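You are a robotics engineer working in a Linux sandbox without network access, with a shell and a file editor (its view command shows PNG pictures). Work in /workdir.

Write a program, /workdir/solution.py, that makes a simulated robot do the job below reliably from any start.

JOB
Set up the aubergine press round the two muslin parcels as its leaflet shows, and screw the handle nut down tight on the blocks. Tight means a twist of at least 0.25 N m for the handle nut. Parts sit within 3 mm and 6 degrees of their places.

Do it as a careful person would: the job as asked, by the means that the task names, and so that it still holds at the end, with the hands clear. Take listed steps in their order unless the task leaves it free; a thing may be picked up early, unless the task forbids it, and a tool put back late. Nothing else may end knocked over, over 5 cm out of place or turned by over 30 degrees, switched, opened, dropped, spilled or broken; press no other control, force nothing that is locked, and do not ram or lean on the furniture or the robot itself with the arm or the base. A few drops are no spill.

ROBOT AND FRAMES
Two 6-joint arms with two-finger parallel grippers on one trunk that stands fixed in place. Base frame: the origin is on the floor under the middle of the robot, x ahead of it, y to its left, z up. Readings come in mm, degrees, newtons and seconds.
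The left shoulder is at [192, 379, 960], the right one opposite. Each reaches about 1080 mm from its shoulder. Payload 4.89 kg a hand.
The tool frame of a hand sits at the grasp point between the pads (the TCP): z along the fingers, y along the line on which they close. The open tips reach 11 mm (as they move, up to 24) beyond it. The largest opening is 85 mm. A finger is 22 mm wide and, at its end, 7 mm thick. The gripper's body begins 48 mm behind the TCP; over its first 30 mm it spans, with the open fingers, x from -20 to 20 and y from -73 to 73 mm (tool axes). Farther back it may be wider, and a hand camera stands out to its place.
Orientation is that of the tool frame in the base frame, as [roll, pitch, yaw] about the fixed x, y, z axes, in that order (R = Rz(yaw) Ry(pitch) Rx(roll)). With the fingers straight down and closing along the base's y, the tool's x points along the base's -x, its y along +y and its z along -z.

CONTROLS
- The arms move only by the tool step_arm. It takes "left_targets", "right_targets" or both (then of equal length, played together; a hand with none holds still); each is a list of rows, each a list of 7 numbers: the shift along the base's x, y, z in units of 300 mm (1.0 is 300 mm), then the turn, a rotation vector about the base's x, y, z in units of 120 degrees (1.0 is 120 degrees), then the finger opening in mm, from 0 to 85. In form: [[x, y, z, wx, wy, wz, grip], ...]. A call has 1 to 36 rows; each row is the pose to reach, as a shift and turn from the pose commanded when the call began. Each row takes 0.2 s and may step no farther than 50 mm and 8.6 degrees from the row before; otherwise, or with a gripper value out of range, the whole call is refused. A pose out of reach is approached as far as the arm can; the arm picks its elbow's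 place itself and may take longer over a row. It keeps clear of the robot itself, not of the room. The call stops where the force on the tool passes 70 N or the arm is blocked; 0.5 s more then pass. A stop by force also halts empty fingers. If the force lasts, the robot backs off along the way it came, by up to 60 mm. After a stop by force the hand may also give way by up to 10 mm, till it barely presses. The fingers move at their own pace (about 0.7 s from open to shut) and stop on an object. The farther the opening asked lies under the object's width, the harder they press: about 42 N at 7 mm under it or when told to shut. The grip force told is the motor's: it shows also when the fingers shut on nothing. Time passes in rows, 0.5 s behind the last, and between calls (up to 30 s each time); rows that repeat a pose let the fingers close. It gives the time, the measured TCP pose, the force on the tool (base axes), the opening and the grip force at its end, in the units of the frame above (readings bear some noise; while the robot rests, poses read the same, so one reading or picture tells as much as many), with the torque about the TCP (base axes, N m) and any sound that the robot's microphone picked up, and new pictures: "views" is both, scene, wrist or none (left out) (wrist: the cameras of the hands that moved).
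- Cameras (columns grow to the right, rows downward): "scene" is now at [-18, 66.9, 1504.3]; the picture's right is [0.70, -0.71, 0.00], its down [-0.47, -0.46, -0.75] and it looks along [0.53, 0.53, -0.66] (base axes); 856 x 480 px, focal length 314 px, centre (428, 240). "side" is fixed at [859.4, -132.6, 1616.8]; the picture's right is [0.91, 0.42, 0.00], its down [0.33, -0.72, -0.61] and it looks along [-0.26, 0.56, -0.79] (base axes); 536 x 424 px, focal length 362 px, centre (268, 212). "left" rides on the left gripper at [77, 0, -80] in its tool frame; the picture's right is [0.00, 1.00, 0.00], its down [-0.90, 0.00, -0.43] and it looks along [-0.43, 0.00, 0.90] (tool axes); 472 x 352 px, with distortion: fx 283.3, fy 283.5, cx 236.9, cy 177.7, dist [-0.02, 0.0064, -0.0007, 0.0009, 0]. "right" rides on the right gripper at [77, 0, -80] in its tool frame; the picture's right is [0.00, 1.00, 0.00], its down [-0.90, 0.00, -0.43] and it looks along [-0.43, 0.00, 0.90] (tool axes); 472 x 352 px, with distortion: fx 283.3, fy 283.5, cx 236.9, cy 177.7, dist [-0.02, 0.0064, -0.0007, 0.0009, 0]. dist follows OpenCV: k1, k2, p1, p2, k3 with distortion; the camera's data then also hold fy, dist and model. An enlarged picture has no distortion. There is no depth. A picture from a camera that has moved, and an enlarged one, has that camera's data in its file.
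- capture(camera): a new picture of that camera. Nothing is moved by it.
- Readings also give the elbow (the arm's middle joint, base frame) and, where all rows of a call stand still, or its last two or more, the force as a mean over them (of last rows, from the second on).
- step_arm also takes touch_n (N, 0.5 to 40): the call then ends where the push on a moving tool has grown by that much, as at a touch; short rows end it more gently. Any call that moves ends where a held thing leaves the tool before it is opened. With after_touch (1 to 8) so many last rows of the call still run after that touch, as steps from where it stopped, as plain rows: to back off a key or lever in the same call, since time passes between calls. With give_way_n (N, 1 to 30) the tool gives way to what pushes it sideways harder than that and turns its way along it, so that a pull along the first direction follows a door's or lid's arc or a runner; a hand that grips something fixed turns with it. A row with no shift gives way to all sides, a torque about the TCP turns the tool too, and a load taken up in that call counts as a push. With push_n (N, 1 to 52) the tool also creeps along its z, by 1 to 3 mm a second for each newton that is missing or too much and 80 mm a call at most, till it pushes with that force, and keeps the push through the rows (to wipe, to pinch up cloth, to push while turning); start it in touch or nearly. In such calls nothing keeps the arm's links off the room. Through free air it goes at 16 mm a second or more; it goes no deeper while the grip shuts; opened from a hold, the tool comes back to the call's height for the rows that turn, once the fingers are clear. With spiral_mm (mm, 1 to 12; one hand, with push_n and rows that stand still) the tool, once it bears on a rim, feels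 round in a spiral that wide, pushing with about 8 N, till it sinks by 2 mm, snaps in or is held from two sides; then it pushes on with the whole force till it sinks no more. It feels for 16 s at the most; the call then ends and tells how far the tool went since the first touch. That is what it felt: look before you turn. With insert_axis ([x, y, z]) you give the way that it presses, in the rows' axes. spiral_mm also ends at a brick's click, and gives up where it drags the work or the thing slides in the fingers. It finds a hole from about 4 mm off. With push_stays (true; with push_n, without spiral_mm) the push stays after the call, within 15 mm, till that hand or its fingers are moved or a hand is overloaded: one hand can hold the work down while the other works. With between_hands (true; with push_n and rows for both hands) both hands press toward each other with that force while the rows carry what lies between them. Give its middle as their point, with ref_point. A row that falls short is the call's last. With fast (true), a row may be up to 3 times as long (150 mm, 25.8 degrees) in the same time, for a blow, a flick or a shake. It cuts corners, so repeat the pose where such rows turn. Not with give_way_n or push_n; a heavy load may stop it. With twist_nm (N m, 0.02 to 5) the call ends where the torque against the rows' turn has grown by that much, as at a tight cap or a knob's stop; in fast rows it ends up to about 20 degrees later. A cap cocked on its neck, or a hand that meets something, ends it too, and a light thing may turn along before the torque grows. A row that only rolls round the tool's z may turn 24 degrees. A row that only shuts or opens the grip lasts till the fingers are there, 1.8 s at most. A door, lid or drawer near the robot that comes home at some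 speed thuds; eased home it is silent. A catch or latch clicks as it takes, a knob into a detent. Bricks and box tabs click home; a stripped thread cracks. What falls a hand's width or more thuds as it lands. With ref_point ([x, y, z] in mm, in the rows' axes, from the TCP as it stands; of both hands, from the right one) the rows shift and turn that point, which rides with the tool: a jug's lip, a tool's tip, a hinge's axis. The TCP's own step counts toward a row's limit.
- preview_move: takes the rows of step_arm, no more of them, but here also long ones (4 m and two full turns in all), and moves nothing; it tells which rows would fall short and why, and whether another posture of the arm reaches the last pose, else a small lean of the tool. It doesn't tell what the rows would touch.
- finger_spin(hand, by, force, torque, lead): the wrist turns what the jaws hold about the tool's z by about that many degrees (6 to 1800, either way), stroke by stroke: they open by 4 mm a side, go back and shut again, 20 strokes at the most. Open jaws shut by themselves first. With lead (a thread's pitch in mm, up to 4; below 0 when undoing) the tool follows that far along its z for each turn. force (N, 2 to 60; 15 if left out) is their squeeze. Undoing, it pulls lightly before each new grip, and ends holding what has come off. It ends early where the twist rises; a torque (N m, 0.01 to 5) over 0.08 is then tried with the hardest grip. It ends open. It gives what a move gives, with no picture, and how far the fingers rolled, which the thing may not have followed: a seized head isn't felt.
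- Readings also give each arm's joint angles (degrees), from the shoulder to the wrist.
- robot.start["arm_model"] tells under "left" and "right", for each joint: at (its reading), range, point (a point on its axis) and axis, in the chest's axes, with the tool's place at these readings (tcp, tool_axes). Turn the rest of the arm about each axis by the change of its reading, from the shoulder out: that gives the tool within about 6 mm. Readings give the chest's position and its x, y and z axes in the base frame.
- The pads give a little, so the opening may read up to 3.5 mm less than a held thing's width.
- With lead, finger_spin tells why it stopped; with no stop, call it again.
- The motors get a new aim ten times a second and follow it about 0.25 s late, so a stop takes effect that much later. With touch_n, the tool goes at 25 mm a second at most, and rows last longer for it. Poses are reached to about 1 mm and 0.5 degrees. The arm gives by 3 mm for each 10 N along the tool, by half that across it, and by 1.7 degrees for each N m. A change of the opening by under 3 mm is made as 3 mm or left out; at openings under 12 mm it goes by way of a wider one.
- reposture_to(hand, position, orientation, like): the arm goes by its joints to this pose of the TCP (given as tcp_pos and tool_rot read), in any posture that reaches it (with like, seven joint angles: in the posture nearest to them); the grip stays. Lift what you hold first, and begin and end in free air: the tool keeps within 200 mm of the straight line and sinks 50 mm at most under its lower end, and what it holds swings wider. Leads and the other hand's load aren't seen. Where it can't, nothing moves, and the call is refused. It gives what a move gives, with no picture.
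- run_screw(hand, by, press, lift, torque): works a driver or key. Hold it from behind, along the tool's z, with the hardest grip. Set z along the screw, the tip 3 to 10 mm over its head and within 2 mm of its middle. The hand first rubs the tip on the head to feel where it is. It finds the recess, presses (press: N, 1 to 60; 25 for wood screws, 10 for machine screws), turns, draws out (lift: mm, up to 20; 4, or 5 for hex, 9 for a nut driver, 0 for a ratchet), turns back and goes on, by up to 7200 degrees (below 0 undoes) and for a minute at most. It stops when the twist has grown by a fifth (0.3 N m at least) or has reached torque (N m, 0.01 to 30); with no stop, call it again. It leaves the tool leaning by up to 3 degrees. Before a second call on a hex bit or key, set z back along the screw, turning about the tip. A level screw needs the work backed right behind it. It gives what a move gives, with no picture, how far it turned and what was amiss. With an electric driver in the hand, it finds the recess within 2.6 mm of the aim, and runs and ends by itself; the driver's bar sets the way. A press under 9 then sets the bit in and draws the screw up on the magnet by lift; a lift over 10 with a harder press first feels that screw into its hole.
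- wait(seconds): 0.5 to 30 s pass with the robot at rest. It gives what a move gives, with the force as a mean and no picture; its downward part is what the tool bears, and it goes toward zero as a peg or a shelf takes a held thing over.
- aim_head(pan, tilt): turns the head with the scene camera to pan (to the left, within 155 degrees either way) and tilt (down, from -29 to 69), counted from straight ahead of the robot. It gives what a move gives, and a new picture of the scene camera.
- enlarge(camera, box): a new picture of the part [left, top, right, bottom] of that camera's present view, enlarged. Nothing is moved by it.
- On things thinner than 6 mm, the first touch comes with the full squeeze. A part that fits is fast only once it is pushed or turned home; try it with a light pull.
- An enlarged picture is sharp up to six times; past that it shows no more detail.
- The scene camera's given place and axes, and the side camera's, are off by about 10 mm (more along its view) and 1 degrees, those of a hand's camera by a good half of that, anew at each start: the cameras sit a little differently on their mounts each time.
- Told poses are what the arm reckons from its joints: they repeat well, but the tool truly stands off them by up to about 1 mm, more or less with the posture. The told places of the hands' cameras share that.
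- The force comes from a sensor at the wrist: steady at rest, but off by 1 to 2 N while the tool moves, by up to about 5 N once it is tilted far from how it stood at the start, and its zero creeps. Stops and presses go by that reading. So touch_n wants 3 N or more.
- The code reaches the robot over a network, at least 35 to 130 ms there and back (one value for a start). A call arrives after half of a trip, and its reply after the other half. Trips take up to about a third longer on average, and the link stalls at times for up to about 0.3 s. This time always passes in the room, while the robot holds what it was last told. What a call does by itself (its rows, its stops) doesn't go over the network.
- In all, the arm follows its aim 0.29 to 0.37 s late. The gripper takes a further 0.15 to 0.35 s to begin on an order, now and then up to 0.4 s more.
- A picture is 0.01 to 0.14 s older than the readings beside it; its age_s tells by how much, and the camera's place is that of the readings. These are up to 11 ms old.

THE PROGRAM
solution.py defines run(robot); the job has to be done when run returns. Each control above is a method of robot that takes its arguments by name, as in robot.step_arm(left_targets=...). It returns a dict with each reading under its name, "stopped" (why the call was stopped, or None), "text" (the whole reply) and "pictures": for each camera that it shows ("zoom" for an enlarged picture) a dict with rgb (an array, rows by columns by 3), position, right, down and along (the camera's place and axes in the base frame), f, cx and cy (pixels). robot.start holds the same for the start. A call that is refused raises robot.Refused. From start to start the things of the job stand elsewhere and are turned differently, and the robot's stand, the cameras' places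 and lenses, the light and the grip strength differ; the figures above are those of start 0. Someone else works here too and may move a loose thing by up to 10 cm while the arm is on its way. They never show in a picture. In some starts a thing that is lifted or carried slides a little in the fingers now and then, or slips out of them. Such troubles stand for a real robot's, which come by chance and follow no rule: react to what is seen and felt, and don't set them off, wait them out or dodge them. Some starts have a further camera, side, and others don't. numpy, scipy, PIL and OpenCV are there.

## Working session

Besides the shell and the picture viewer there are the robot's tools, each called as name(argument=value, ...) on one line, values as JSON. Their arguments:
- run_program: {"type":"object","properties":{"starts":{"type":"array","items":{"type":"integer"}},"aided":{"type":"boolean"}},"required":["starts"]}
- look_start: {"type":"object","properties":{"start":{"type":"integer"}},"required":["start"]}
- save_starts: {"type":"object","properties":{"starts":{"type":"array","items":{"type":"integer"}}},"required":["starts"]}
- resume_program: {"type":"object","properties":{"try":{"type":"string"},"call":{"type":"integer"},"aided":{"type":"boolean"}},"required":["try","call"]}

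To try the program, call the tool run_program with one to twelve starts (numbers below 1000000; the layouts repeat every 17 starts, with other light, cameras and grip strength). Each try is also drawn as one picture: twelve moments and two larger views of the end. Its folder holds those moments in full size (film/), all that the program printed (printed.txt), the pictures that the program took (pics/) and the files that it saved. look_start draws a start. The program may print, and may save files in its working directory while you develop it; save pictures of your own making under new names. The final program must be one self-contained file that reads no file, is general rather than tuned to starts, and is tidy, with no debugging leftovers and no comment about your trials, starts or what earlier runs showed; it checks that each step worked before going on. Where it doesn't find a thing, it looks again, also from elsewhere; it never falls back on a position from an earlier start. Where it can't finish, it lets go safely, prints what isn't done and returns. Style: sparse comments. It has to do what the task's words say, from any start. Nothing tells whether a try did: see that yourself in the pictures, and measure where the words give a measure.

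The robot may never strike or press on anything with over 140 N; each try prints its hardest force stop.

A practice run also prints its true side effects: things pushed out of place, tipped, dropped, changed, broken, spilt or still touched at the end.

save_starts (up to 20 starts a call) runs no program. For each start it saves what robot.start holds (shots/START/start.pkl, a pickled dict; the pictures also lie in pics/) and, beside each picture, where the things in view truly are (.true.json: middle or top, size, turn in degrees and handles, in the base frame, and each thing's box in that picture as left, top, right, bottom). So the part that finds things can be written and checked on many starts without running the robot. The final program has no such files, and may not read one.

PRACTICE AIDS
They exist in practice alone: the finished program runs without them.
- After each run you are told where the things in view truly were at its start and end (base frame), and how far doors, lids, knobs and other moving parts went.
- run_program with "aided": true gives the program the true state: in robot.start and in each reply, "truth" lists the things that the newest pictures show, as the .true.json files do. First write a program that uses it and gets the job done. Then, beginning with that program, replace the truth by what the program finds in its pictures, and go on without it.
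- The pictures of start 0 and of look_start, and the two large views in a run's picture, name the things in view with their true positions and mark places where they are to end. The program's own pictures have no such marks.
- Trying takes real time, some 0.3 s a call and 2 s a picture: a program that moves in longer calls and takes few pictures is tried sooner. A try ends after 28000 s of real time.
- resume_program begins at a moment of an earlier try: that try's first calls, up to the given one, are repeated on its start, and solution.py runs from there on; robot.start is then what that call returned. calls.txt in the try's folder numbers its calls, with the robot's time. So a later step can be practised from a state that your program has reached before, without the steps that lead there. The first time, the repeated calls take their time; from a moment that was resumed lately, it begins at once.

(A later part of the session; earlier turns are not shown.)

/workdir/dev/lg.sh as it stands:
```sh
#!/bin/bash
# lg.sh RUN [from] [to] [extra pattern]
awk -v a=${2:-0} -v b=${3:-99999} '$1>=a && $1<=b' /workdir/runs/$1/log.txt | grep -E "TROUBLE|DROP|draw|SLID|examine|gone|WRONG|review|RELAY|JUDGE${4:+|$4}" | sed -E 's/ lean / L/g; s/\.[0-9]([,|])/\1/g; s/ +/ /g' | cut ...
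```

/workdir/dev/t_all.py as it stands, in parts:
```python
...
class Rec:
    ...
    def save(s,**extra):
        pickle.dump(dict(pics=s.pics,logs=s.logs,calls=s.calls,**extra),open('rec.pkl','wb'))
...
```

run_program(starts=[51,52,55,56,59,61,62,65], aided=true)

```text
start 51: the program ran to its end; ended at 1913 s after 663 calls; force stops 0; side effects: none; picture: runs/051_start51/film.png
truly, at the start (base frame, mm): red press pan middle [696.0, 438.0, 813.0], turned -39.0 degrees; basket stave middle [398.0, 667.0, 795.0], turned 91.0 degrees; basket stave middle [563.0, 682.0, 795.0], turned 152.0 degrees; basket stave middle [547.0, 644.0, 795.0], turned -41.0 degrees; basket stave middle [541.0, 496.0, 795.0], turned -124.0 degrees; basket stave middle [573.0, 823.0, 790.0], turned -137.0 degrees; basket stave middle [504.0, 728.0, 795.0], turned 27.0 degrees; basket stave middle [626.0, 773.0, 790.0], turned -141.0 degrees; basket stave middle [639.0, 657.0, 795.0], turned -41.0 degrees; steel hoop middle [477.0, 570.0, 754.0], turned -125.0 degrees; muslin parcel middle [907.0, 367.0, 771.0], turned -43.0 degrees; half board middle [860.0, 316.0, 758.0], turned -43.0 degrees; pressing block middle [741.0, 234.0, 757.0], turned 141.0 degrees; muslin parcel middle [992.0, 287.0, 771.0], turned -43.0 degrees; half board middle [945.0, 237.0, 758.0], turned -43.0 degrees; pressing block middle [804.0, 230.0, 757.0], turned -43.0 degrees
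truly, at the end (base frame, mm): red press pan middle [696.0, 438.0, 813.0], turned -39.0 degrees; basket stave middle [398.0, 667.0, 795.0], turned 91.0 degrees; basket stave middle [563.0, 682.0, 795.0], turned 152.0 degrees; basket stave middle [547.0, 644.0, 795.0], turned -41.0 degrees; basket stave middle [541.0, 496.0, 795.0], turned -124.0 degrees; basket stave middle [573.0, 823.0, 790.0], turned -137.0 degrees; basket stave middle [504.0, 728.0, 795.0], turned 27.0 degrees; basket stave middle [626.0, 773.0, 790.0], turned -141.0 degrees; basket stave middle [639.0, 657.0, 795.0], turned -41.0 degrees; steel hoop middle [477.0, 570.0, 754.0], turned -125.0 degrees; muslin parcel middle [905.0, 365.0, 763.0], turned 44.0 degrees; half board middle [861.0, 305.0, 758.0], turned -43.0 degrees; pressing block middle [745.0, 236.0, 757.0], turned 141.0 degrees; muslin parcel middle [718.0, 464.0, 792.0], turned -39.0 degrees; half board middle [948.0, 236.0, 758.0], turned -44.0 degrees; pressing block middle [807.0, 231.0, 757.0], turned -44.0 degrees
stave x8 347.1/88; hoop x1 272.7/0; parcel x2 214.2/90; half b x2 331.6/176; block x2 241.7/5
NOT DONE None ['1 x parcel not set', '8 x stave not set', '1 x hoop not set', '2 x half board not set', '2 x block not set', '1 x handle nut not set', "the nut isn't tight"] 1 t=1913 ['forced drop', "the parcel isn't where it was", "the parcel isn't where it was", "the parcel isn't where it was"]

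start 52: the program ran to its end; ended at 1421 s after 599 calls; force stops 0; side effects: none; picture: runs/051_start52/film.png
truly, at the start (base frame, mm): red press pan middle [761.0, -116.0, 813.0], turned -88.0 degrees; basket stave middle [796.0, 260.0, 795.0], turned -51.0 degrees; basket stave middle [832.0, 177.0, 795.0], turned -91.0 degrees; basket stave middle [729.0, 259.0, 795.0], turned 60.0 degrees; basket stave middle [735.0, 33.0, 795.0], turned -36.0 degrees; basket stave middle [871.0, 174.0, 795.0], turned -175.0 degrees; basket stave middle [984.0, 184.0, 790.0], turned -88.0 degrees; basket stave middle [862.0, 227.0, 795.0], turned -106.0 degrees; basket stave middle [871.0, 27.0, 795.0], turned -12.0 degrees; steel hoop middle [718.0, 149.0, 754.0], turned -91.0 degrees; muslin parcel middle [879.0, -318.0, 771.0], turned -89.0 degrees; half board middle [810.0, -319.0, 758.0], turned -89.0 degrees; pressing block middle [708.0, -287.0, 757.0], turned -89.0 degrees; muslin parcel middle [881.0, -433.0, 771.0], turned -89.0 degrees; half board middle [812.0, -435.0, 758.0], turned -89.0 degrees; pressing block middle [709.0, -339.0, 757.0], turned -89.0 degrees
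truly, at the end (base frame, mm): red press pan middle [761.0, -116.0, 813.0], turned -88.0 degrees; basket stave middle [732.0, -155.0, 802.0], turned -43.0 degrees; basket stave middle [730.0, -79.0, 802.0], turned -135.0 degrees; basket stave middle [823.0, -114.0, 802.0], turned 92.0 degrees; basket stave middle [809.0, -153.0, 802.0], turned 47.0 degrees; basket stave middle [768.0, -62.0, 802.0], turned -178.0 degrees; basket stave middle [715.0, -117.0, 802.0], turned -89.0 degrees; basket stave middle [807.0, -76.0, 802.0], turned -43.0 degrees; basket stave middle [771.0, -170.0, 802.0], turned -178.0 degrees; steel hoop middle [769.0, -115.0, 845.0], turned -141.0 degrees; muslin parcel middle [744.0, -117.0, 792.0], turned 92.0 degrees; half board middle [797.0, -114.0, 831.0], turned -88.0 degrees; pressing block middle [769.0, -133.0, 852.0], turned -88.0 degrees; muslin parcel middle [794.0, -120.0, 792.0], turned -87.0 degrees; half board middle [743.0, -117.0, 831.0], turned 91.0 degrees; pressing block middle [770.0, -99.0, 852.0], turned -87.0 degrees
stave x8 0.9/2; hoop x1 0.9/0; parcel x2 5.3/1; half b x2 1.4/1; block x2 1.6/1
tight [] 16 t=1421 ['forced drop', 'forced drop', 'forced drop', "the hoop isn't where it was", 'forced drop']

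start 55: the program ran to its end; ended at 1969 s after 880 calls; force stops 0; side effects: none; picture: runs/051_start55/film.png
truly, at the start (base frame, mm): red press pan middle [828.0, 48.0, 813.0], turned -83.0 degrees; basket stave middle [890.0, 306.0, 795.0], turned 104.0 degrees; basket stave middle [890.0, 348.0, 795.0], turned -165.0 degrees; basket stave middle [850.0, 270.0, 795.0], turned -90.0 degrees; basket stave middle [799.0, 200.0, 795.0], turned -4.0 degrees; basket stave middle [901.0, 403.0, 795.0], turned 92.0 degrees; basket stave middle [948.0, 394.0, 795.0], turned 101.0 degrees; basket stave middle [682.0, 188.0, 795.0], turned 7.0 degrees; basket stave middle [890.0, 232.0, 795.0], turned 163.0 degrees; steel hoop middle [737.0, 300.0, 754.0], turned -90.0 degrees; muslin parcel middle [912.0, -167.0, 771.0], turned 83.0 degrees; half board middle [842.0, -191.0, 758.0], turned -91.0 degrees; pressing block middle [742.0, -154.0, 757.0], turned -91.0 degrees; muslin parcel middle [931.0, -305.0, 771.0], turned -79.0 degrees; half board middle [839.0, -307.0, 758.0], turned -91.0 degrees; pressing block middle [750.0, -197.0, 757.0], turned 104.0 degrees
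truly, at the end (base frame, mm): red press pan middle [828.0, 48.0, 813.0], turned -83.0 degrees; basket stave middle [794.0, 82.0, 802.0], turned -128.0 degrees; basket stave middle [783.0, 43.0, 802.0], turned 97.0 degrees; basket stave middle [805.0, 7.0, 802.0], turned 142.0 degrees; basket stave middle [844.0, -5.0, 802.0], turned -173.0 degrees; basket stave middle [869.0, 92.0, 802.0], turned -38.0 degrees; basket stave middle [890.0, 56.0, 802.0], turned 98.0 degrees; basket stave middle [879.0, 16.0, 802.0], turned 52.0 degrees; basket stave middle [829.0, 103.0, 802.0], turned -173.0 degrees; steel hoop middle [836.0, 48.0, 846.0], turned 119.0 degrees; muslin parcel middle [811.0, 46.0, 792.0], turned 97.0 degrees; half board middle [811.0, 47.0, 831.0], turned 97.0 degrees; pressing block middle [835.0, 67.0, 852.0], turned -84.0 degrees; muslin parcel middle [863.0, 53.0, 792.0], turned -82.0 degrees; half board middle [863.0, 53.0, 831.0], turned -83.0 degrees; pressing block middle [839.0, 33.0, 852.0], turned -84.0 degrees
stave x8 1.9/1; hoop x1 1.6/0; parcel x2 1.2/1; half b x2 1.4/0; block x2 1.3/1
tight [] 16 t=1969 ['forced drop', 'forced drop', 'forced drop', "the half board doesn't go into its place", "the half board doesn't go into its place", "the half board doesn't go into its place", "the half board isn't where it was", "the half board doesn't go into its place", 'the half board slipped out', "the half board doesn't go into its place", "the part didn't come down on the table", 'forced drop', 'forced drop']

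start 56: the program ran to its end; ended at 2178 s after 922 calls; force stops 0; side effects: none; picture: runs/051_start56/film.png
truly, at the start (base frame, mm): red press pan middle [818.0, 27.0, 813.0], turned -82.0 degrees; basket stave middle [876.0, 322.0, 795.0], turned -41.0 degrees; basket stave middle [883.0, 204.0, 795.0], turned 75.0 degrees; basket stave middle [846.0, 261.0, 795.0], turned -91.0 degrees; basket stave middle [845.0, 201.0, 795.0], turned -91.0 degrees; basket stave middle [789.0, 364.0, 795.0], turned 7.0 degrees; basket stave middle [808.0, 403.0, 795.0], turned -12.0 degrees; basket stave middle [875.0, 268.0, 795.0], turned 77.0 degrees; basket stave middle [915.0, 200.0, 795.0], turned -91.0 degrees; steel hoop middle [727.0, 249.0, 754.0], turned -63.0 degrees; muslin parcel middle [894.0, -186.0, 771.0], turned -92.0 degrees; half board middle [811.0, -177.0, 758.0], turned 91.0 degrees; pressing block middle [725.0, -146.0, 757.0], turned -92.0 degrees; muslin parcel middle [890.0, -302.0, 771.0], turned -92.0 degrees; half board middle [821.0, -299.0, 758.0], turned -92.0 degrees; pressing block middle [723.0, -198.0, 757.0], turned -92.0 degrees
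truly, at the end (base frame, mm): red press pan middle [818.0, 27.0, 813.0], turned -82.0 degrees; basket stave middle [870.0, -4.0, 802.0], turned 52.0 degrees; basket stave middle [820.0, 82.0, 802.0], turned 8.0 degrees; basket stave middle [794.0, -14.0, 802.0], turned -37.0 degrees; basket stave middle [860.0, 71.0, 802.0], turned -37.0 degrees; basket stave middle [834.0, -25.0, 802.0], turned 7.0 degrees; basket stave middle [880.0, 36.0, 802.0], turned 98.0 degrees; basket stave middle [773.0, 21.0, 802.0], turned 97.0 degrees; basket stave middle [784.0, 61.0, 802.0], turned -127.0 degrees; steel hoop middle [827.0, 27.0, 845.0], turned 33.0 degrees; muslin parcel middle [801.0, 24.0, 792.0], turned 97.0 degrees; half board middle [802.0, 26.0, 831.0], turned 97.0 degrees; pressing block middle [831.0, 13.0, 852.0], turned 97.0 degrees; muslin parcel middle [852.0, 31.0, 792.0], turned -82.0 degrees; half board middle [854.0, 34.0, 831.0], turned -81.0 degrees; pressing block middle [826.0, 47.0, 852.0], turned 98.0 degrees
stave x8 1.1/1; hoop x1 1.5/0; parcel x2 1.2/1; half b x2 2.0/1; block x2 2.6/1
tight [] 16 t=2178 ["the parcel isn't where it was", 'forced drop', "the parcel isn't where it was", "the parcel isn't where it was", 'forced drop', "the stave isn't where it was", 'forced drop', "the hoop isn't where it was", "the hoop isn't where it was", "the hoop isn't where it was", 'the hoop slipped out', 'forced drop', 'forced drop', "the block isn't where it was", 'forced drop']

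start 59: the program ran to its end; ended at 3062 s after 1256 calls; force stops 0; side effects: press block1 is still touched; picture: runs/051_start59/film.png
truly, at the start (base frame, mm): red press pan middle [779.0, -114.0, 813.0], turned 92.0 degrees; basket stave middle [988.0, 227.0, 790.0], turned 74.0 degrees; basket stave middle [850.0, 180.0, 795.0], turned -90.0 degrees; basket stave middle [882.0, 240.0, 795.0], turned -54.0 degrees; basket stave middle [762.0, 245.0, 795.0], turned -131.0 degrees; basket stave middle [717.0, 243.0, 795.0], turned 180.0 degrees; basket stave middle [942.0, 247.0, 795.0], turned -97.0 degrees; basket stave middle [881.0, 137.0, 795.0], turned -153.0 degrees; basket stave middle [920.0, 60.0, 795.0], turned -90.0 degrees; steel hoop middle [720.0, 110.0, 754.0], turned -16.0 degrees; muslin parcel middle [890.0, -331.0, 771.0], turned -87.0 degrees; half board middle [826.0, -307.0, 758.0], turned -69.0 degrees; pressing block middle [718.0, -305.0, 757.0], turned -87.0 degrees; muslin parcel middle [895.0, -447.0, 771.0], turned -87.0 degrees; half board middle [826.0, -450.0, 758.0], turned -87.0 degrees; pressing block middle [703.0, -390.0, 757.0], turned -86.0 degrees
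truly, at the end (base frame, mm): red press pan middle [779.0, -113.0, 813.0], turned 92.0 degrees; basket stave middle [821.0, -115.0, 803.0], turned -88.0 degrees; basket stave middle [769.0, -62.0, 802.0], turned -178.0 degrees; basket stave middle [734.0, -153.0, 802.0], turned -44.0 degrees; basket stave middle [719.0, -117.0, 803.0], turned 92.0 degrees; basket stave middle [733.0, -78.0, 802.0], turned 47.0 degrees; basket stave middle [805.0, -75.0, 802.0], turned 137.0 degrees; basket stave middle [811.0, -152.0, 802.0], turned 47.0 degrees; basket stave middle [772.0, -170.0, 802.0], turned 2.0 degrees; steel hoop middle [770.0, -91.0, 831.0], turned 173.0 degrees; muslin parcel middle [795.0, -113.0, 792.0], turned -88.0 degrees; half board middle [745.0, -113.0, 831.0], turned 87.0 degrees; pressing block middle [905.0, -121.0, 951.0], turned -76.0 degrees; muslin parcel middle [745.0, -114.0, 792.0], turned 91.0 degrees; half board middle [794.0, -122.0, 831.0], turned -96.0 degrees; pressing block middle [771.0, -135.0, 852.0], turned -100.0 degrees
e "solution.py", line 2510, in travel
    _travel(self,target,obstacles,opening)
    ~~~~~~~^^^^^^^^^^^^^^^^^^^^^^^^^^^^^^^
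  File "solution.py", line 1040, in travel
    self.move(*np.repeat(self.route(target, obstacles), 2, axis=0), opening=opening)
    ~~~~~~~~~^^^^^^^^^^^^^^^^^^^^^^^^^^^^^^^^^^^^^^^^^^^^^^^^^^^^^^^^^^^^^^^^^^^^^^^
  File "solution.py", line 915, in move
    return self.play(poses[1:] + poses[-1:] * rest, opening, **options)
           ~~~~~~~~~^^^^^^^^^^^^^^^^^^^^^^^^^^^^^^^^^^^^^^^^^^^^^^^^^^^
  File "solution.py", line 905, in play
    self.read(self.robot.step_arm(**{self.name + "_targets": rows}, **options))
              ~~~~~~~~~~~~~~~~~~~^^^^^^^^^^^^^^^^^^^^^^^^^^^^^^^^^^^^^^^^^^^^^
  File "solution.py", line 2404, in g
    if _time.time()-s.t0>CAP: raise TimeoutError('dev cap')
                              ^^^^^^^^^^^^^^^^^^^^^^^^^^^^^
TimeoutError: dev cap

start 61: the program ran to its end; ended at 1643 s after 654 calls; force stops 0; side effects: none; picture: runs/051_start61/film.png
truly, at the start (base frame, mm): red press pan middle [832.0, -106.0, 813.0], turned 88.0 degrees; basket stave middle [734.0, 49.0, 795.0], turned 156.0 degrees; basket stave middle [813.0, 250.0, 795.0], turned -21.0 degrees; basket stave middle [789.0, 50.0, 795.0], turned 106.0 degrees; basket stave middle [841.0, 57.0, 795.0], turned -92.0 degrees; basket stave middle [918.0, 234.0, 795.0], turned -92.0 degrees; basket stave middle [766.0, 258.0, 795.0], turned 14.0 degrees; basket stave middle [866.0, 107.0, 795.0], turned 74.0 degrees; basket stave middle [911.0, 54.0, 795.0], turned -92.0 degrees; steel hoop middle [732.0, 151.0, 754.0], turned -92.0 degrees; muslin parcel middle [919.0, -305.0, 771.0], turned -111.0 degrees; half board middle [839.0, -319.0, 758.0], turned -94.0 degrees; pressing block middle [748.0, -298.0, 757.0], turned -35.0 degrees; muslin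 parcel middle [901.0, -440.0, 771.0], turned -94.0 degrees; half board middle [832.0, -435.0, 758.0], turned -94.0 degrees; pressing block middle [725.0, -363.0, 757.0], turned 85.0 degrees
truly, at the end (base frame, mm): red press pan middle [887.0, -151.0, 813.0], turned 72.0 degrees; basket stave middle [862.0, -199.0, 802.0], turned 162.0 degrees; basket stave middle [895.0, -97.0, 802.0], turned -18.0 degrees; basket stave middle [903.0, -197.0, 802.0], turned 27.0 degrees; basket stave middle [926.0, -124.0, 802.0], turned 117.0 degrees; basket stave middle [929.0, -165.0, 802.0], turned -108.0 degrees; basket stave middle [854.0, -100.0, 802.0], turned 28.0 degrees; basket stave middle [827.0, -132.0, 802.0], turned 72.0 degrees; basket stave middle [830.0, -172.0, 802.0], turned -63.0 degrees; steel hoop middle [877.0, -148.0, 845.0], turned 1.0 degrees; muslin parcel middle [854.0, -141.0, 792.0], turned 72.0 degrees; half board middle [903.0, -157.0, 831.0], turned -109.0 degrees; pressing block middle [871.0, -165.0, 852.0], turned -109.0 degrees; muslin parcel middle [902.0, -157.0, 792.0], turned -108.0 degrees; half board middle [854.0, -140.0, 831.0], turned 71.0 degrees; pressing block middle [885.0, -132.0, 852.0], turned 69.0 degrees
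stave x8 1.1/1; hoop x1 1.3/0; parcel x2 1.2/0; half b x2 1.2/1; block x2 1.9/3
tight [] 16 t=1643 ['forced drop', 'forced drop', 'forced drop', 'forced drop']

start 62: the program ran to its end; ended at 2927 s after 942 calls; force stops 0; side effects: none; picture: runs/051_start62/film.png
truly, at the start (base frame, mm): red press pan middle [764.0, -6.0, 813.0], turned 91.0 degrees; basket stave middle [799.0, 355.0, 795.0], turned 18.0 degrees; basket stave middle [883.0, 205.0, 795.0], turned -26.0 degrees; basket stave middle [946.0, 174.0, 795.0], turned -123.0 degrees; basket stave middle [850.0, 160.0, 795.0], turned -90.0 degrees; basket stave middle [990.0, 262.0, 790.0], turned 128.0 degrees; basket stave middle [895.0, 303.0, 795.0], turned 112.0 degrees; basket stave middle [889.0, 243.0, 795.0], turned -4.0 degrees; basket stave middle [896.0, 136.0, 795.0], turned -67.0 degrees; steel hoop middle [738.0, 229.0, 754.0], turned -148.0 degrees; muslin parcel middle [888.0, -238.0, 771.0], turned -94.0 degrees; half board middle [831.0, -219.0, 758.0], turned -85.0 degrees; pressing block middle [720.0, -193.0, 757.0], turned -94.0 degrees; muslin parcel middle [880.0, -354.0, 771.0], turned -94.0 degrees; half board middle [810.0, -349.0, 758.0], turned -94.0 degrees; pressing block middle [716.0, -245.0, 757.0], turned -94.0 degrees
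truly, at the end (base frame, mm): red press pan middle [764.0, -6.0, 813.0], turned 91.0 degrees; basket stave middle [701.0, -8.0, 802.0], turned -88.0 degrees; basket stave middle [808.0, -5.0, 802.0], turned -89.0 degrees; basket stave middle [793.0, -44.0, 802.0], turned -133.0 degrees; basket stave middle [718.0, -46.0, 802.0], turned 136.0 degrees; basket stave middle [753.0, 47.0, 802.0], turned -179.0 degrees; basket stave middle [716.0, 30.0, 802.0], turned -133.0 degrees; basket stave middle [792.0, 33.0, 802.0], turned -44.0 degrees; basket stave middle [756.0, -61.0, 802.0], turned 2.0 degrees; steel hoop middle [754.0, -6.0, 845.0], turned 137.0 degrees; muslin parcel middle [780.0, -7.0, 792.0], turned -88.0 degrees; half board middle [776.0, -101.0, 752.0], turned 7.0 degrees; pressing block middle [718.0, -197.0, 757.0], turned -95.0 degrees; muslin parcel middle [729.0, -8.0, 792.0], turned 91.0 degrees; half board middle [728.0, -7.0, 831.0], turned 92.0 degrees; pressing block middle [716.0, -245.0, 757.0], turned -94.0 degrees
e "solution.py", line 2510, in travel
    _travel(self,target,obstacles,opening)
    ~~~~~~~^^^^^^^^^^^^^^^^^^^^^^^^^^^^^^^
  File "solution.py", line 1040, in travel
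    self.move(*np.repeat(self.route(target, obstacles), 2, axis=0), opening=opening)
    ~~~~~~~~~^^^^^^^^^^^^^^^^^^^^^^^^^^^^^^^^^^^^^^^^^^^^^^^^^^^^^^^^^^^^^^^^^^^^^^^
  File "solution.py", line 915, in move
    return self.play(poses[1:] + poses[-1:] * rest, opening, **options)
           ~~~~~~~~~^^^^^^^^^^^^^^^^^^^^^^^^^^^^^^^^^^^^^^^^^^^^^^^^^^^
  File "solution.py", line 905, in play
    self.read(self.robot.step_arm(**{self.name + "_targets": rows}, **options))
              ~~~~~~~~~~~~~~~~~~~^^^^^^^^^^^^^^^^^^^^^^^^^^^^^^^^^^^^^^^^^^^^^
  File "solution.py", line 2404, in g
    if _time.time()-s.t0>CAP: raise TimeoutError('dev cap')
                              ^^^^^^^^^^^^^^^^^^^^^^^^^^^^^
TimeoutError: dev cap

start 65: the program ran to its end; ended at 1607 s after 713 calls; force stops 0; side effects: none; picture: runs/051_start65/film.png
truly, at the start (base frame, mm): red press pan middle [763.0, -63.0, 813.0], turned -8.0 degrees; basket stave middle [834.0, 302.0, 795.0], turned -88.0 degrees; basket stave middle [989.0, 216.0, 790.0], turned -129.0 degrees; basket stave middle [803.0, 115.0, 795.0], turned 45.0 degrees; basket stave middle [744.0, 102.0, 795.0], turned 151.0 degrees; basket stave middle [989.0, 270.0, 790.0], turned 176.0 degrees; basket stave middle [907.0, 245.0, 795.0], turned -88.0 degrees; basket stave middle [883.0, 105.0, 795.0], turned -71.0 degrees; basket stave middle [938.0, 132.0, 795.0], turned 73.0 degrees; steel hoop middle [725.0, 208.0, 754.0], turned -88.0 degrees; muslin parcel middle [902.0, -282.0, 771.0], turned -87.0 degrees; half board middle [832.0, -285.0, 758.0], turned -87.0 degrees; pressing block middle [667.0, -318.0, 757.0], turned 175.0 degrees; muslin parcel middle [908.0, -408.0, 771.0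], turned -75.0 degrees; half board middle [837.0, -401.0, 758.0], turned -87.0 degrees; pressing block middle [731.0, -323.0, 757.0], turned 148.0 degrees
truly, at the end (base frame, mm): red press pan middle [762.0, -63.0, 813.0], turned -8.0 degrees; basket stave middle [721.0, -86.0, 802.0], turned -53.0 degrees; basket stave middle [795.0, -97.0, 802.0], turned -143.0 degrees; basket stave middle [772.0, -1.0, 802.0], turned -8.0 degrees; basket stave middle [732.0, -11.0, 802.0], turned -143.0 degrees; basket stave middle [756.0, -107.0, 802.0], turned 172.0 degrees; basket stave middle [711.0, -46.0, 802.0], turned 82.0 degrees; basket stave middle [807.0, -21.0, 802.0], turned -53.0 degrees; basket stave middle [817.0, -62.0, 802.0], turned 82.0 degrees; steel hoop middle [764.0, -54.0, 845.0], turned -92.0 degrees; muslin parcel middle [761.0, -80.0, 792.0], turned 175.0 degrees; half board middle [767.0, -27.0, 831.0], turned -8.0 degrees; pressing block middle [781.0, -52.0, 852.0], turned 172.0 degrees; muslin parcel middle [766.0, -28.0, 792.0], turned -9.0 degrees; half board middle [761.0, -80.0, 831.0], turned 173.0 degrees; pressing block middle [747.0, -51.0, 852.0], turned 174.0 degrees
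stave x8 1.6/0; hoop x1 0.3/0; parcel x2 1.6/3; half b x2 1.0/1; block x2 4.4/2
tight [] 16 t=1608 ['forced drop', "the stave doesn't go into its place", "the part didn't come down on the table", 'forced drop', "the hoop isn't where it was", 'forced drop', 'forced drop', "the block doesn't go into its place", 'forced drop']
```

```bash
cd /workdir/dev; ./lg.sh 051_start51 0 330 'rescue|look|grip|found|down' | head -48
```

```text
 25 57s found hoop(476,568,754|0.0 L0.0) 2.53
 25 57s found stave(503,726,795|25.6 L0.0) 2.45
 25 57s found stave(540,494,795|56.7 L0.0) 2.43
 25 57s found stave(563,680,795|152.1 L0.0) 2.41
 25 57s found stave(546,642,795|138.4 L0.0) 2.37
 25 57s found stave(625,771,790|40.4 L0.0) 2.28
 25 57s found stave(639,655,795|139.8 L0.0) 2.24
 25 57s found stave(573,822,790|43.4 L0.0) 2.05
 25 57s found stave(397,666,795|91.5 L0.0) 2.05
 25 57s found half board(858,315,758|-43.2 L0.0) 2.42
 25 57s found half board(943,235,758|-43.2 L0.0) 2.25
 25 57s found block(739,232,757|141.2 L0.0) 1.87
 25 57s found block(802,229,757|136.6 L0.0) 1.86
 25 57s found parcel(989,286,771|-41.1 L0.0) 1.75
 25 57s found handle nut(847,147,763|93.1 L0.0) 1.70
 25 57s found parcel(908,365,771|-47.4 L0.0) 1.60
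 27 81s look parcel(991,286,770|-43.3 L0.0) [ 1.83 0.43 -0. ] 0.98
 28 85s down [ 0.03 0.24 -0.35 0.08 0.2 -0.12] [-0.1 -0.1 0.4] None
 29 85s look parcel(991,286,770|-43.4 L0.0) [ 0.35 -0.11 0. ] 0.94
 30 88s grip 33.70 30.70 [-0.1 0.1 0.4]
 42 112s look parcel(907,365,770|-43.5 L0.0) [-0.84 -0.18 -0. ] 0.97
 43 116s down [ 0.16 -0.48 0.19 -0.01 0.1 0.04] [ 0.1 -0.1 0.1] None
 44 116s look parcel(907,365,770|-43.5 L0.0) [ 0.08 -0.13 -0. ] 0.98
 45 119s grip 34.00 38.00 [-0.7 -0.2 0.1]
 50 127s DROP parcel 7 28 parcel(802,365,833|-113.5 L11.1)
 50 127s TROUBLE forced drop
 66 156s review 1 14
 66 156s gone half board(858,315,758|-43.2 L0.0)
 72 184s examine half board(856,303,758|-42.2 L0.0) 0.82 half board(855,304,757|-42.2 L0.8) 0.82 0.67
 72 184s found half board(855,304,757|-42.2 L0.0) 2.22
 78 203s examine parcel(895,383,771|-86.0 L0.0) 0.41 parcel(897,379,763|-88.7 L86.5) 0.78 0.61
 78 203s found parcel(897,379,763|-88.7 L86.5) 1.02
 78 203s rescue parcel(897,379,763|-88.7 L86.5) -0.06 left 3.49 53 68
 81 220s look parcel(897,381,763|-88.8 L86.5) [0.29 2.1 0. ] 0.82
 82 224s down [-0.01 0.08 -0.34 0.01 -0.21 -0.15] [-0.1 0.4 0.6] None
 83 224s look parcel(897,382,763|-88.8 L86.5) [0.3 0.33 0. ] 0.85
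 84 227s grip 53.30 37.90 [-0.1 0.3 1. ]
 89 238s set_down [ 0.75 -1.97 -0.16 -0.07 0.31 0.03] [0.8 0.1 0.7] stopped in row 19 (left 
 103 277s examine parcel(909,365,762|179.8 L83.8) 0.78 parcel(908,365,764|179.7 L83.5) 0.79 0.62
 103 277s found parcel(909,365,763|-0.3 L83.8) 1.63
 103 277s rescue parcel(909,365,763|-0.3 L83.8) -0.11 left 6.24 53 60
 105 290s look parcel(907,365,763|-0.3 L83.8) [-1.09 -0.48 0. ] 0.81
 106 295s down [ 0.61 0.21 -0.24 0.25 -0.22 -0.19] [0.5 0.1 0.3] None
 107 295s look parcel(908,365,763|-0.8 L83.8) [0.41 0.05 0. ] 0.70
 108 297s grip 54.40 31.50 [0.7 0.6 0.8]
 113 307s set_down [ 0.45 -1.96 0.24 -0.24 0.16 -0.31] [0.6 0. 1.1] stopped in row 19 (left 
 127 348s examine parcel(972,506,797|50.9 L85.5) 0.36 parcel(961,526,809|-39.7 L24.0) 0.57 0.48
 133 367s examine parcel(911,369,764|134.4 L71.2) 0.56 parcel(909,364,765|134.7 L84.6) 0.84 0.65
```

```bash
cd /workdir/dev; ./lg.sh 051_start52 0 200 'rescue|plan [01] |found parcel|in press parcel|placed [01] |other [01] |push|seat' | head -30
```

```text
 42 104s found parcel(882,-434,771|-88.9 L0.0) 2.01
 42 104s found parcel(880,-318,771|-89.3 L0.0) 1.97
 42 104s plan 0 parcel(882,-434,771|-88.9 L0.0) right 12.00 34.50 50.50 2.12 direct
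 53 148s DROP parcel 10 11 parcel(821,-114,837|-88.4 L0.3)
 53 148s TROUBLE forced drop
 69 179s review 0 15
 75 217s examine parcel(928,-174,761|-122.5 L84.8) 0.76 parcel(928,-174,761|-122.7 L88.2) 0.83 0.67
 75 217s found parcel(928,-174,761|-122.7 L88.2) 1.59
 75 217s rescue parcel(928,-174,761|-122.7 L88.2) 0.03 right 18.09 53 68 PASS True [ 664.27 -186.34 823.7 ] 48.67 34.50 [ 770.74 -116.25 765.5 ]
 95 278s seat [ 0.73 -0.15 -0. ] 0.46 height 0.61 0.41
 98 282s placed 0 [0.43 1.11 0.14] 3.23 0.91
 98 282s plan 1 parcel(880,-318,771|-89.3 L0.0) right 12.00 34.50 50.50 2.07 direct
 111 312s seat [0.97 0.26 0. ] 0.42 height 0.51 0.85
 114 317s other 0 [-0.04 1.16 0.13] 4.39 0.75
 114 317s placed 1 [-0.61 -0.01 -0.03] 0.41 0.83
 119 335s pushed 2.61 [-0.12 0.43 0.3 -0.09 -0. 0.05] [0.3 0.1 0.1] None
 123 342s other 0 [0.59 0.93 0.14] 4.43 0.85
 123 342s placed 1 [-0.08 -0.77 0.1 ] 0.73 0.89
 133 364s DROP stave 7 15 stave(736,-182,956|-178.1 L0.0)
 133 364s TROUBLE forced drop
 149 397s review 2 13
 156 421s examine stave(850,-45,762|-47.9 L67.9) 0.97 stave(850,-46,761|-47.6 L67.9) 0.96 0.78
 169 463s seat [-0.34 1.29 10.16] 0.64 height 10.16 0.99
 173 469s seat [-0.33 0.73 0. ] 0.41 height 0.55 0.94
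 187 501s seat [ 0.58 -0.18 0. ] 0.23 height 0.49 0.85
```

```bash
cd /workdir/dev; ./lg.sh 051_start51 127 700 'rescue|set_down' | grep -v "examine.* 0\.[0-4][0-9]$" | cut -c1-120 | head -14; cd ../runs/051_start52; python3 -c "
from PIL import Image
import glob
F=['v0095_seat.jpg','v0098_placed.jpg','v0123_placed.jpg']+sorted(glob.glob('v00[89]*_hold.jpg'))[-2:]+['../051_start51/v0103_examine.jpg']
ims=[Image.open(f).resize((472,352)) for f in F]
im=Image.new('RGB',(472*3,352*2))
for i,t in enumerate(ims): im.paste(t,(i%3*472,i//3*352))
im.save('/workdir/m0.png'); print(F)"; awk '$1>=75 && $1<=98' log.txt | cut -c1-140
```

```text
 133 367s examine parcel(911,369,764|134.4 L71.2) 0.56 parcel(909,364,765|134.7 L84.6) 0.84 0.65
 133 367s rescue parcel(909,364,765|-45.3 L84.6) -0.09 left 5.44 53 68
 144 404s set_down [-0.74 -5.46 -0.32 -0.2 0.06 -0.2 ] [ 0.2 -0.2 0.6] stopped in row 18 (left 
 158 432s examine parcel(903,369,771|-43.0 L0.0) 0.42 parcel(906,364,764|133.9 L88.8) 0.83 0.65
 158 432s rescue parcel(906,364,764|133.9 L88.8) 0.02 left 1.19 53 68
 168 466s set_down [ 0.86 -1.44 -0.18 0.13 0.24 0.19] [ 0.5 -0.1 0.5] stopped in row 20 (left 
 184 516s examine parcel(979,290,771|41.6 L0.0) 0.54 parcel(989,285,762|-134.8 L81.4) 0.83 0.66
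 184 516s rescue parcel(989,285,762|45.2 L81.4) -0.15 left 19.90 53 68
 191 539s TROUBLE the parcel isn't where it was
 210 590s examine parcel(981,289,771|41.9 L0.0) 0.53 parcel(990,284,765|-134.5 L82.5) 0.79 0.62
 210 590s rescue parcel(990,284,765|45.5 L82.5) -0.13 left 19.46 53 68
 220 619s set_down [ 1.2 -4.98 -0.44 -0.26 0.33 -0.11] [-0.2 -0.3 0.6] stopped in row 18 (left 
 236 666s examine parcel(987,281,771|2.6 L0.0) 0.44 parcel(991,287,764|-178.3 L88.6) 0.88 0.70
 236 666s rescue parcel(991,287,764|1.7 L88.6) -0.02 left 18.05 53 68
['v0095_seat.jpg', 'v0098_placed.jpg', 'v0123_placed.jpg', 'v0085_hold.jpg', 'v0093_hold.jpg', '../051_start51/v0103_examine.jpg']
  75  217s examine parcel(928.7,-174.0,761.6|-122.5 lean 84.8) 0.76 parcel(928.7,-174.5,761.2|-122.7 lean 88.2) 0.83 0.67
  75  217s found parcel(928.7,-174.5,761.2|-122.7 lean 88.2) 1.59
  75  217s === ck 0
  75  217s rescue parcel(928.7,-174.5,761.2|-122.7 lean 88.2) 0.03 right 18.09 53 68 PASS True [ 664.27 -186.34  823.7 ] 48.67 34.50 [ 770.7
  77  231s look parcel(927.8,-175.4,761.2|-122.1 lean 88.2) [-0.85 -0.93 -0.  ] 0.82
  78  235s down [-0.32 -0.06 -0.16  0.02  0.09  0.03] [0.7 1.2 2.2] None
  78  235s bite 329 329
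  79  235s look parcel(927.6,-175.7,761.2|-121.3 lean 88.2) [-0.29 -0.3  -0.  ] 0.52
  80  238s grip 52.60 33.90 [0.  0.7 2.6]
  82  240s hold [ 0.02 -0.04  0.17 -0.01 -0.03 -0.02] 0.53 52.60 [1.3 0. ] 0.73 0.75
  85  249s hold [-0.21 -0.85 -0.69  0.04  0.07  5.88] 0.64 52.60 [1.27 0.  ] 0.77 0.73
  88  257s pass [ 0.12 -0.88  0.14  0.23 -0.08  0.15] 33.50 [-3.5  2.3  1.3] None
  93  272s hold [ 0.26  0.26  0.21  0.   -0.16 -6.01] 0.46 33.50 [9.1 0. ] 0.45 0.41
  93  272s pan [-0.49 -1.45  0.07] 0.70
  94  278s set [-0.47  0.42 -0.48  0.04  0.28 -0.  ] [-0.6  0.3  5.4] [0.04 0.16 0.04] None
  95  278s pan [-0.03  0.23  0.34] 0.74
  95  278s seat [ 0.73 -0.15 -0.  ] 0.46 height 0.61 0.41
  98  282s pan [-0.4  -0.09 -0.28] 0.80
  98  282s placed 0 [0.43 1.11 0.14] 3.23 0.91
  98  282s === ck 1
  98  282s plan 1 parcel(880.5,-318.1,771.0|-89.3 lean 0.0) right 12.00 34.50 50.50 2.07 direct
```

View /workdir/m0.png

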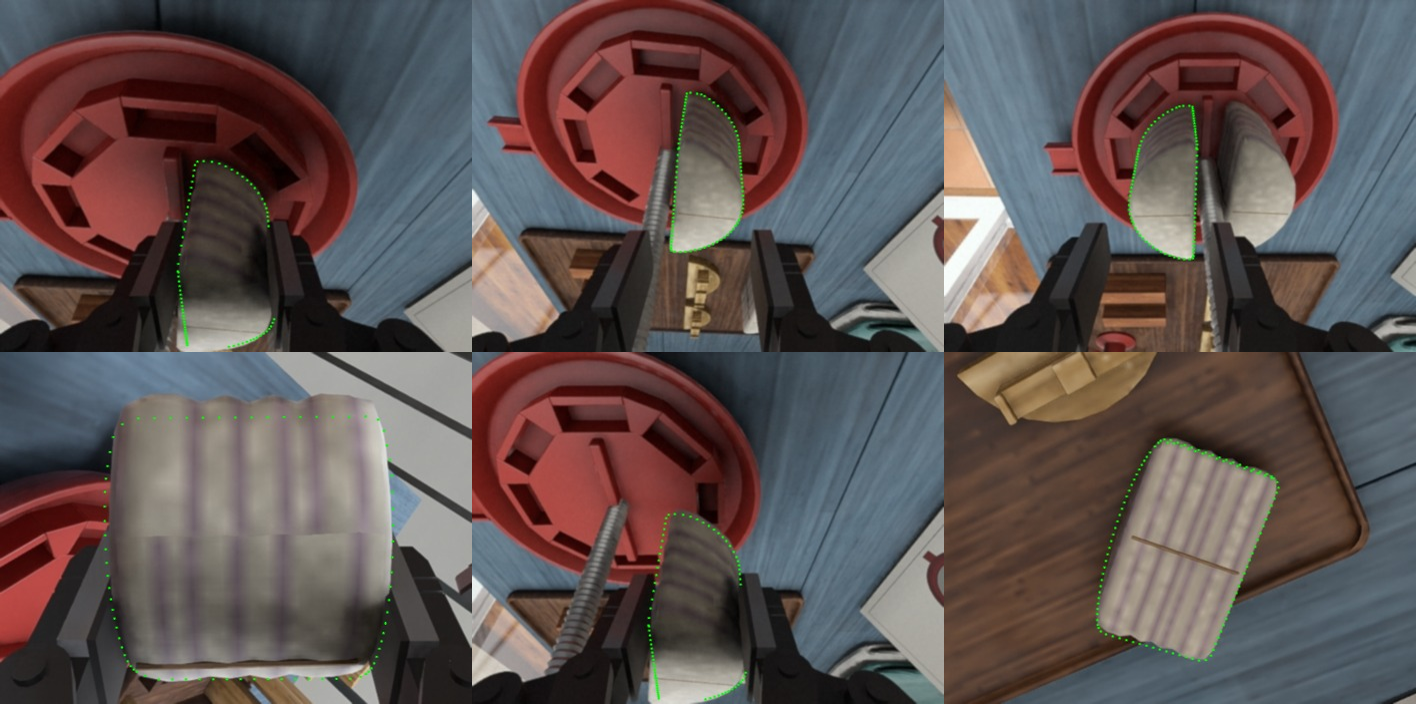

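```bash
cd /workdir; ls; wc -l src/*.py; ls dev | head -100; ls runs | tail -30
```

```text
dev
k0.py
m0.png
m1.png
pics
runs
shots
solution.py
src
start0
tr.py
   310 src/a_shapes.py
   204 src/b_vision.py
   298 src/c_search.py
   231 src/d_arm.py
   366 src/e_grasps.py
   983 src/f_job.py
  2392 total
P16.pkl
P16b.pkl
P16c.pkl
b1.py
build.sh
c16.pkl
cal.pkl
ch.py
ck.py
drops1.pkl
drops2.pkl
drops3.pkl
drops4.pkl
dv.py
e1.py
e18.py
e2.py
e3.py
e4.py
e5.py
e6.py
e7.py
e8.py
e9.py
ed.py
final.py
final_045.py
final_sol.py
g1.py
g2.py
g3.py
g4.py
g5.py
g6.py
g7.py
h1.py
h2.py
h3.py
h4.py
hook_78.py
hook_c.py
hook_ch.py
hook_drop.py
hook_leaf.py
hook_n.py
hook_p.py
hook_s10.py
hook_s3.py
hook_top.py
hp.py
ih.py
l1.py
l2.py
lay.py
lg.sh
m1.txt
m2.txt
mj.py
mj2.py
mj3.py
mj4.py
mj5.py
mont.py
mp.py
mv.py
o1.py
o2.py
o3.py
o4.py
old_b_tail.py
p1.py
p2.py
p20.py
p21.py
p22.py
p23.py
p24.py
p25.py
p26.py
p3.py
p4.py
p5.py
p6.py
p7.py
p8.py
p9.py
paths.pkl
paths.py
q.py
rec.py
res.sh
rt.py
rt0.pkl
rt1.pkl
rt2.py
rt3.py
rt4.py
s0.txt
s1.txt
sg.py
044_start65
044_start66
044_start67
044_start68
044_start69
045_start70
045_start71
045_start72
045_start73
045_start74
045_start75
045_start76
045_start77
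045_start78
045_start79
045_start80
045_start81
046_start78
047_start78
048_start78
049_start78
050_start78
051_start51
051_start52
051_start55
051_start56
051_start59
051_start61
051_start62
051_start65
```

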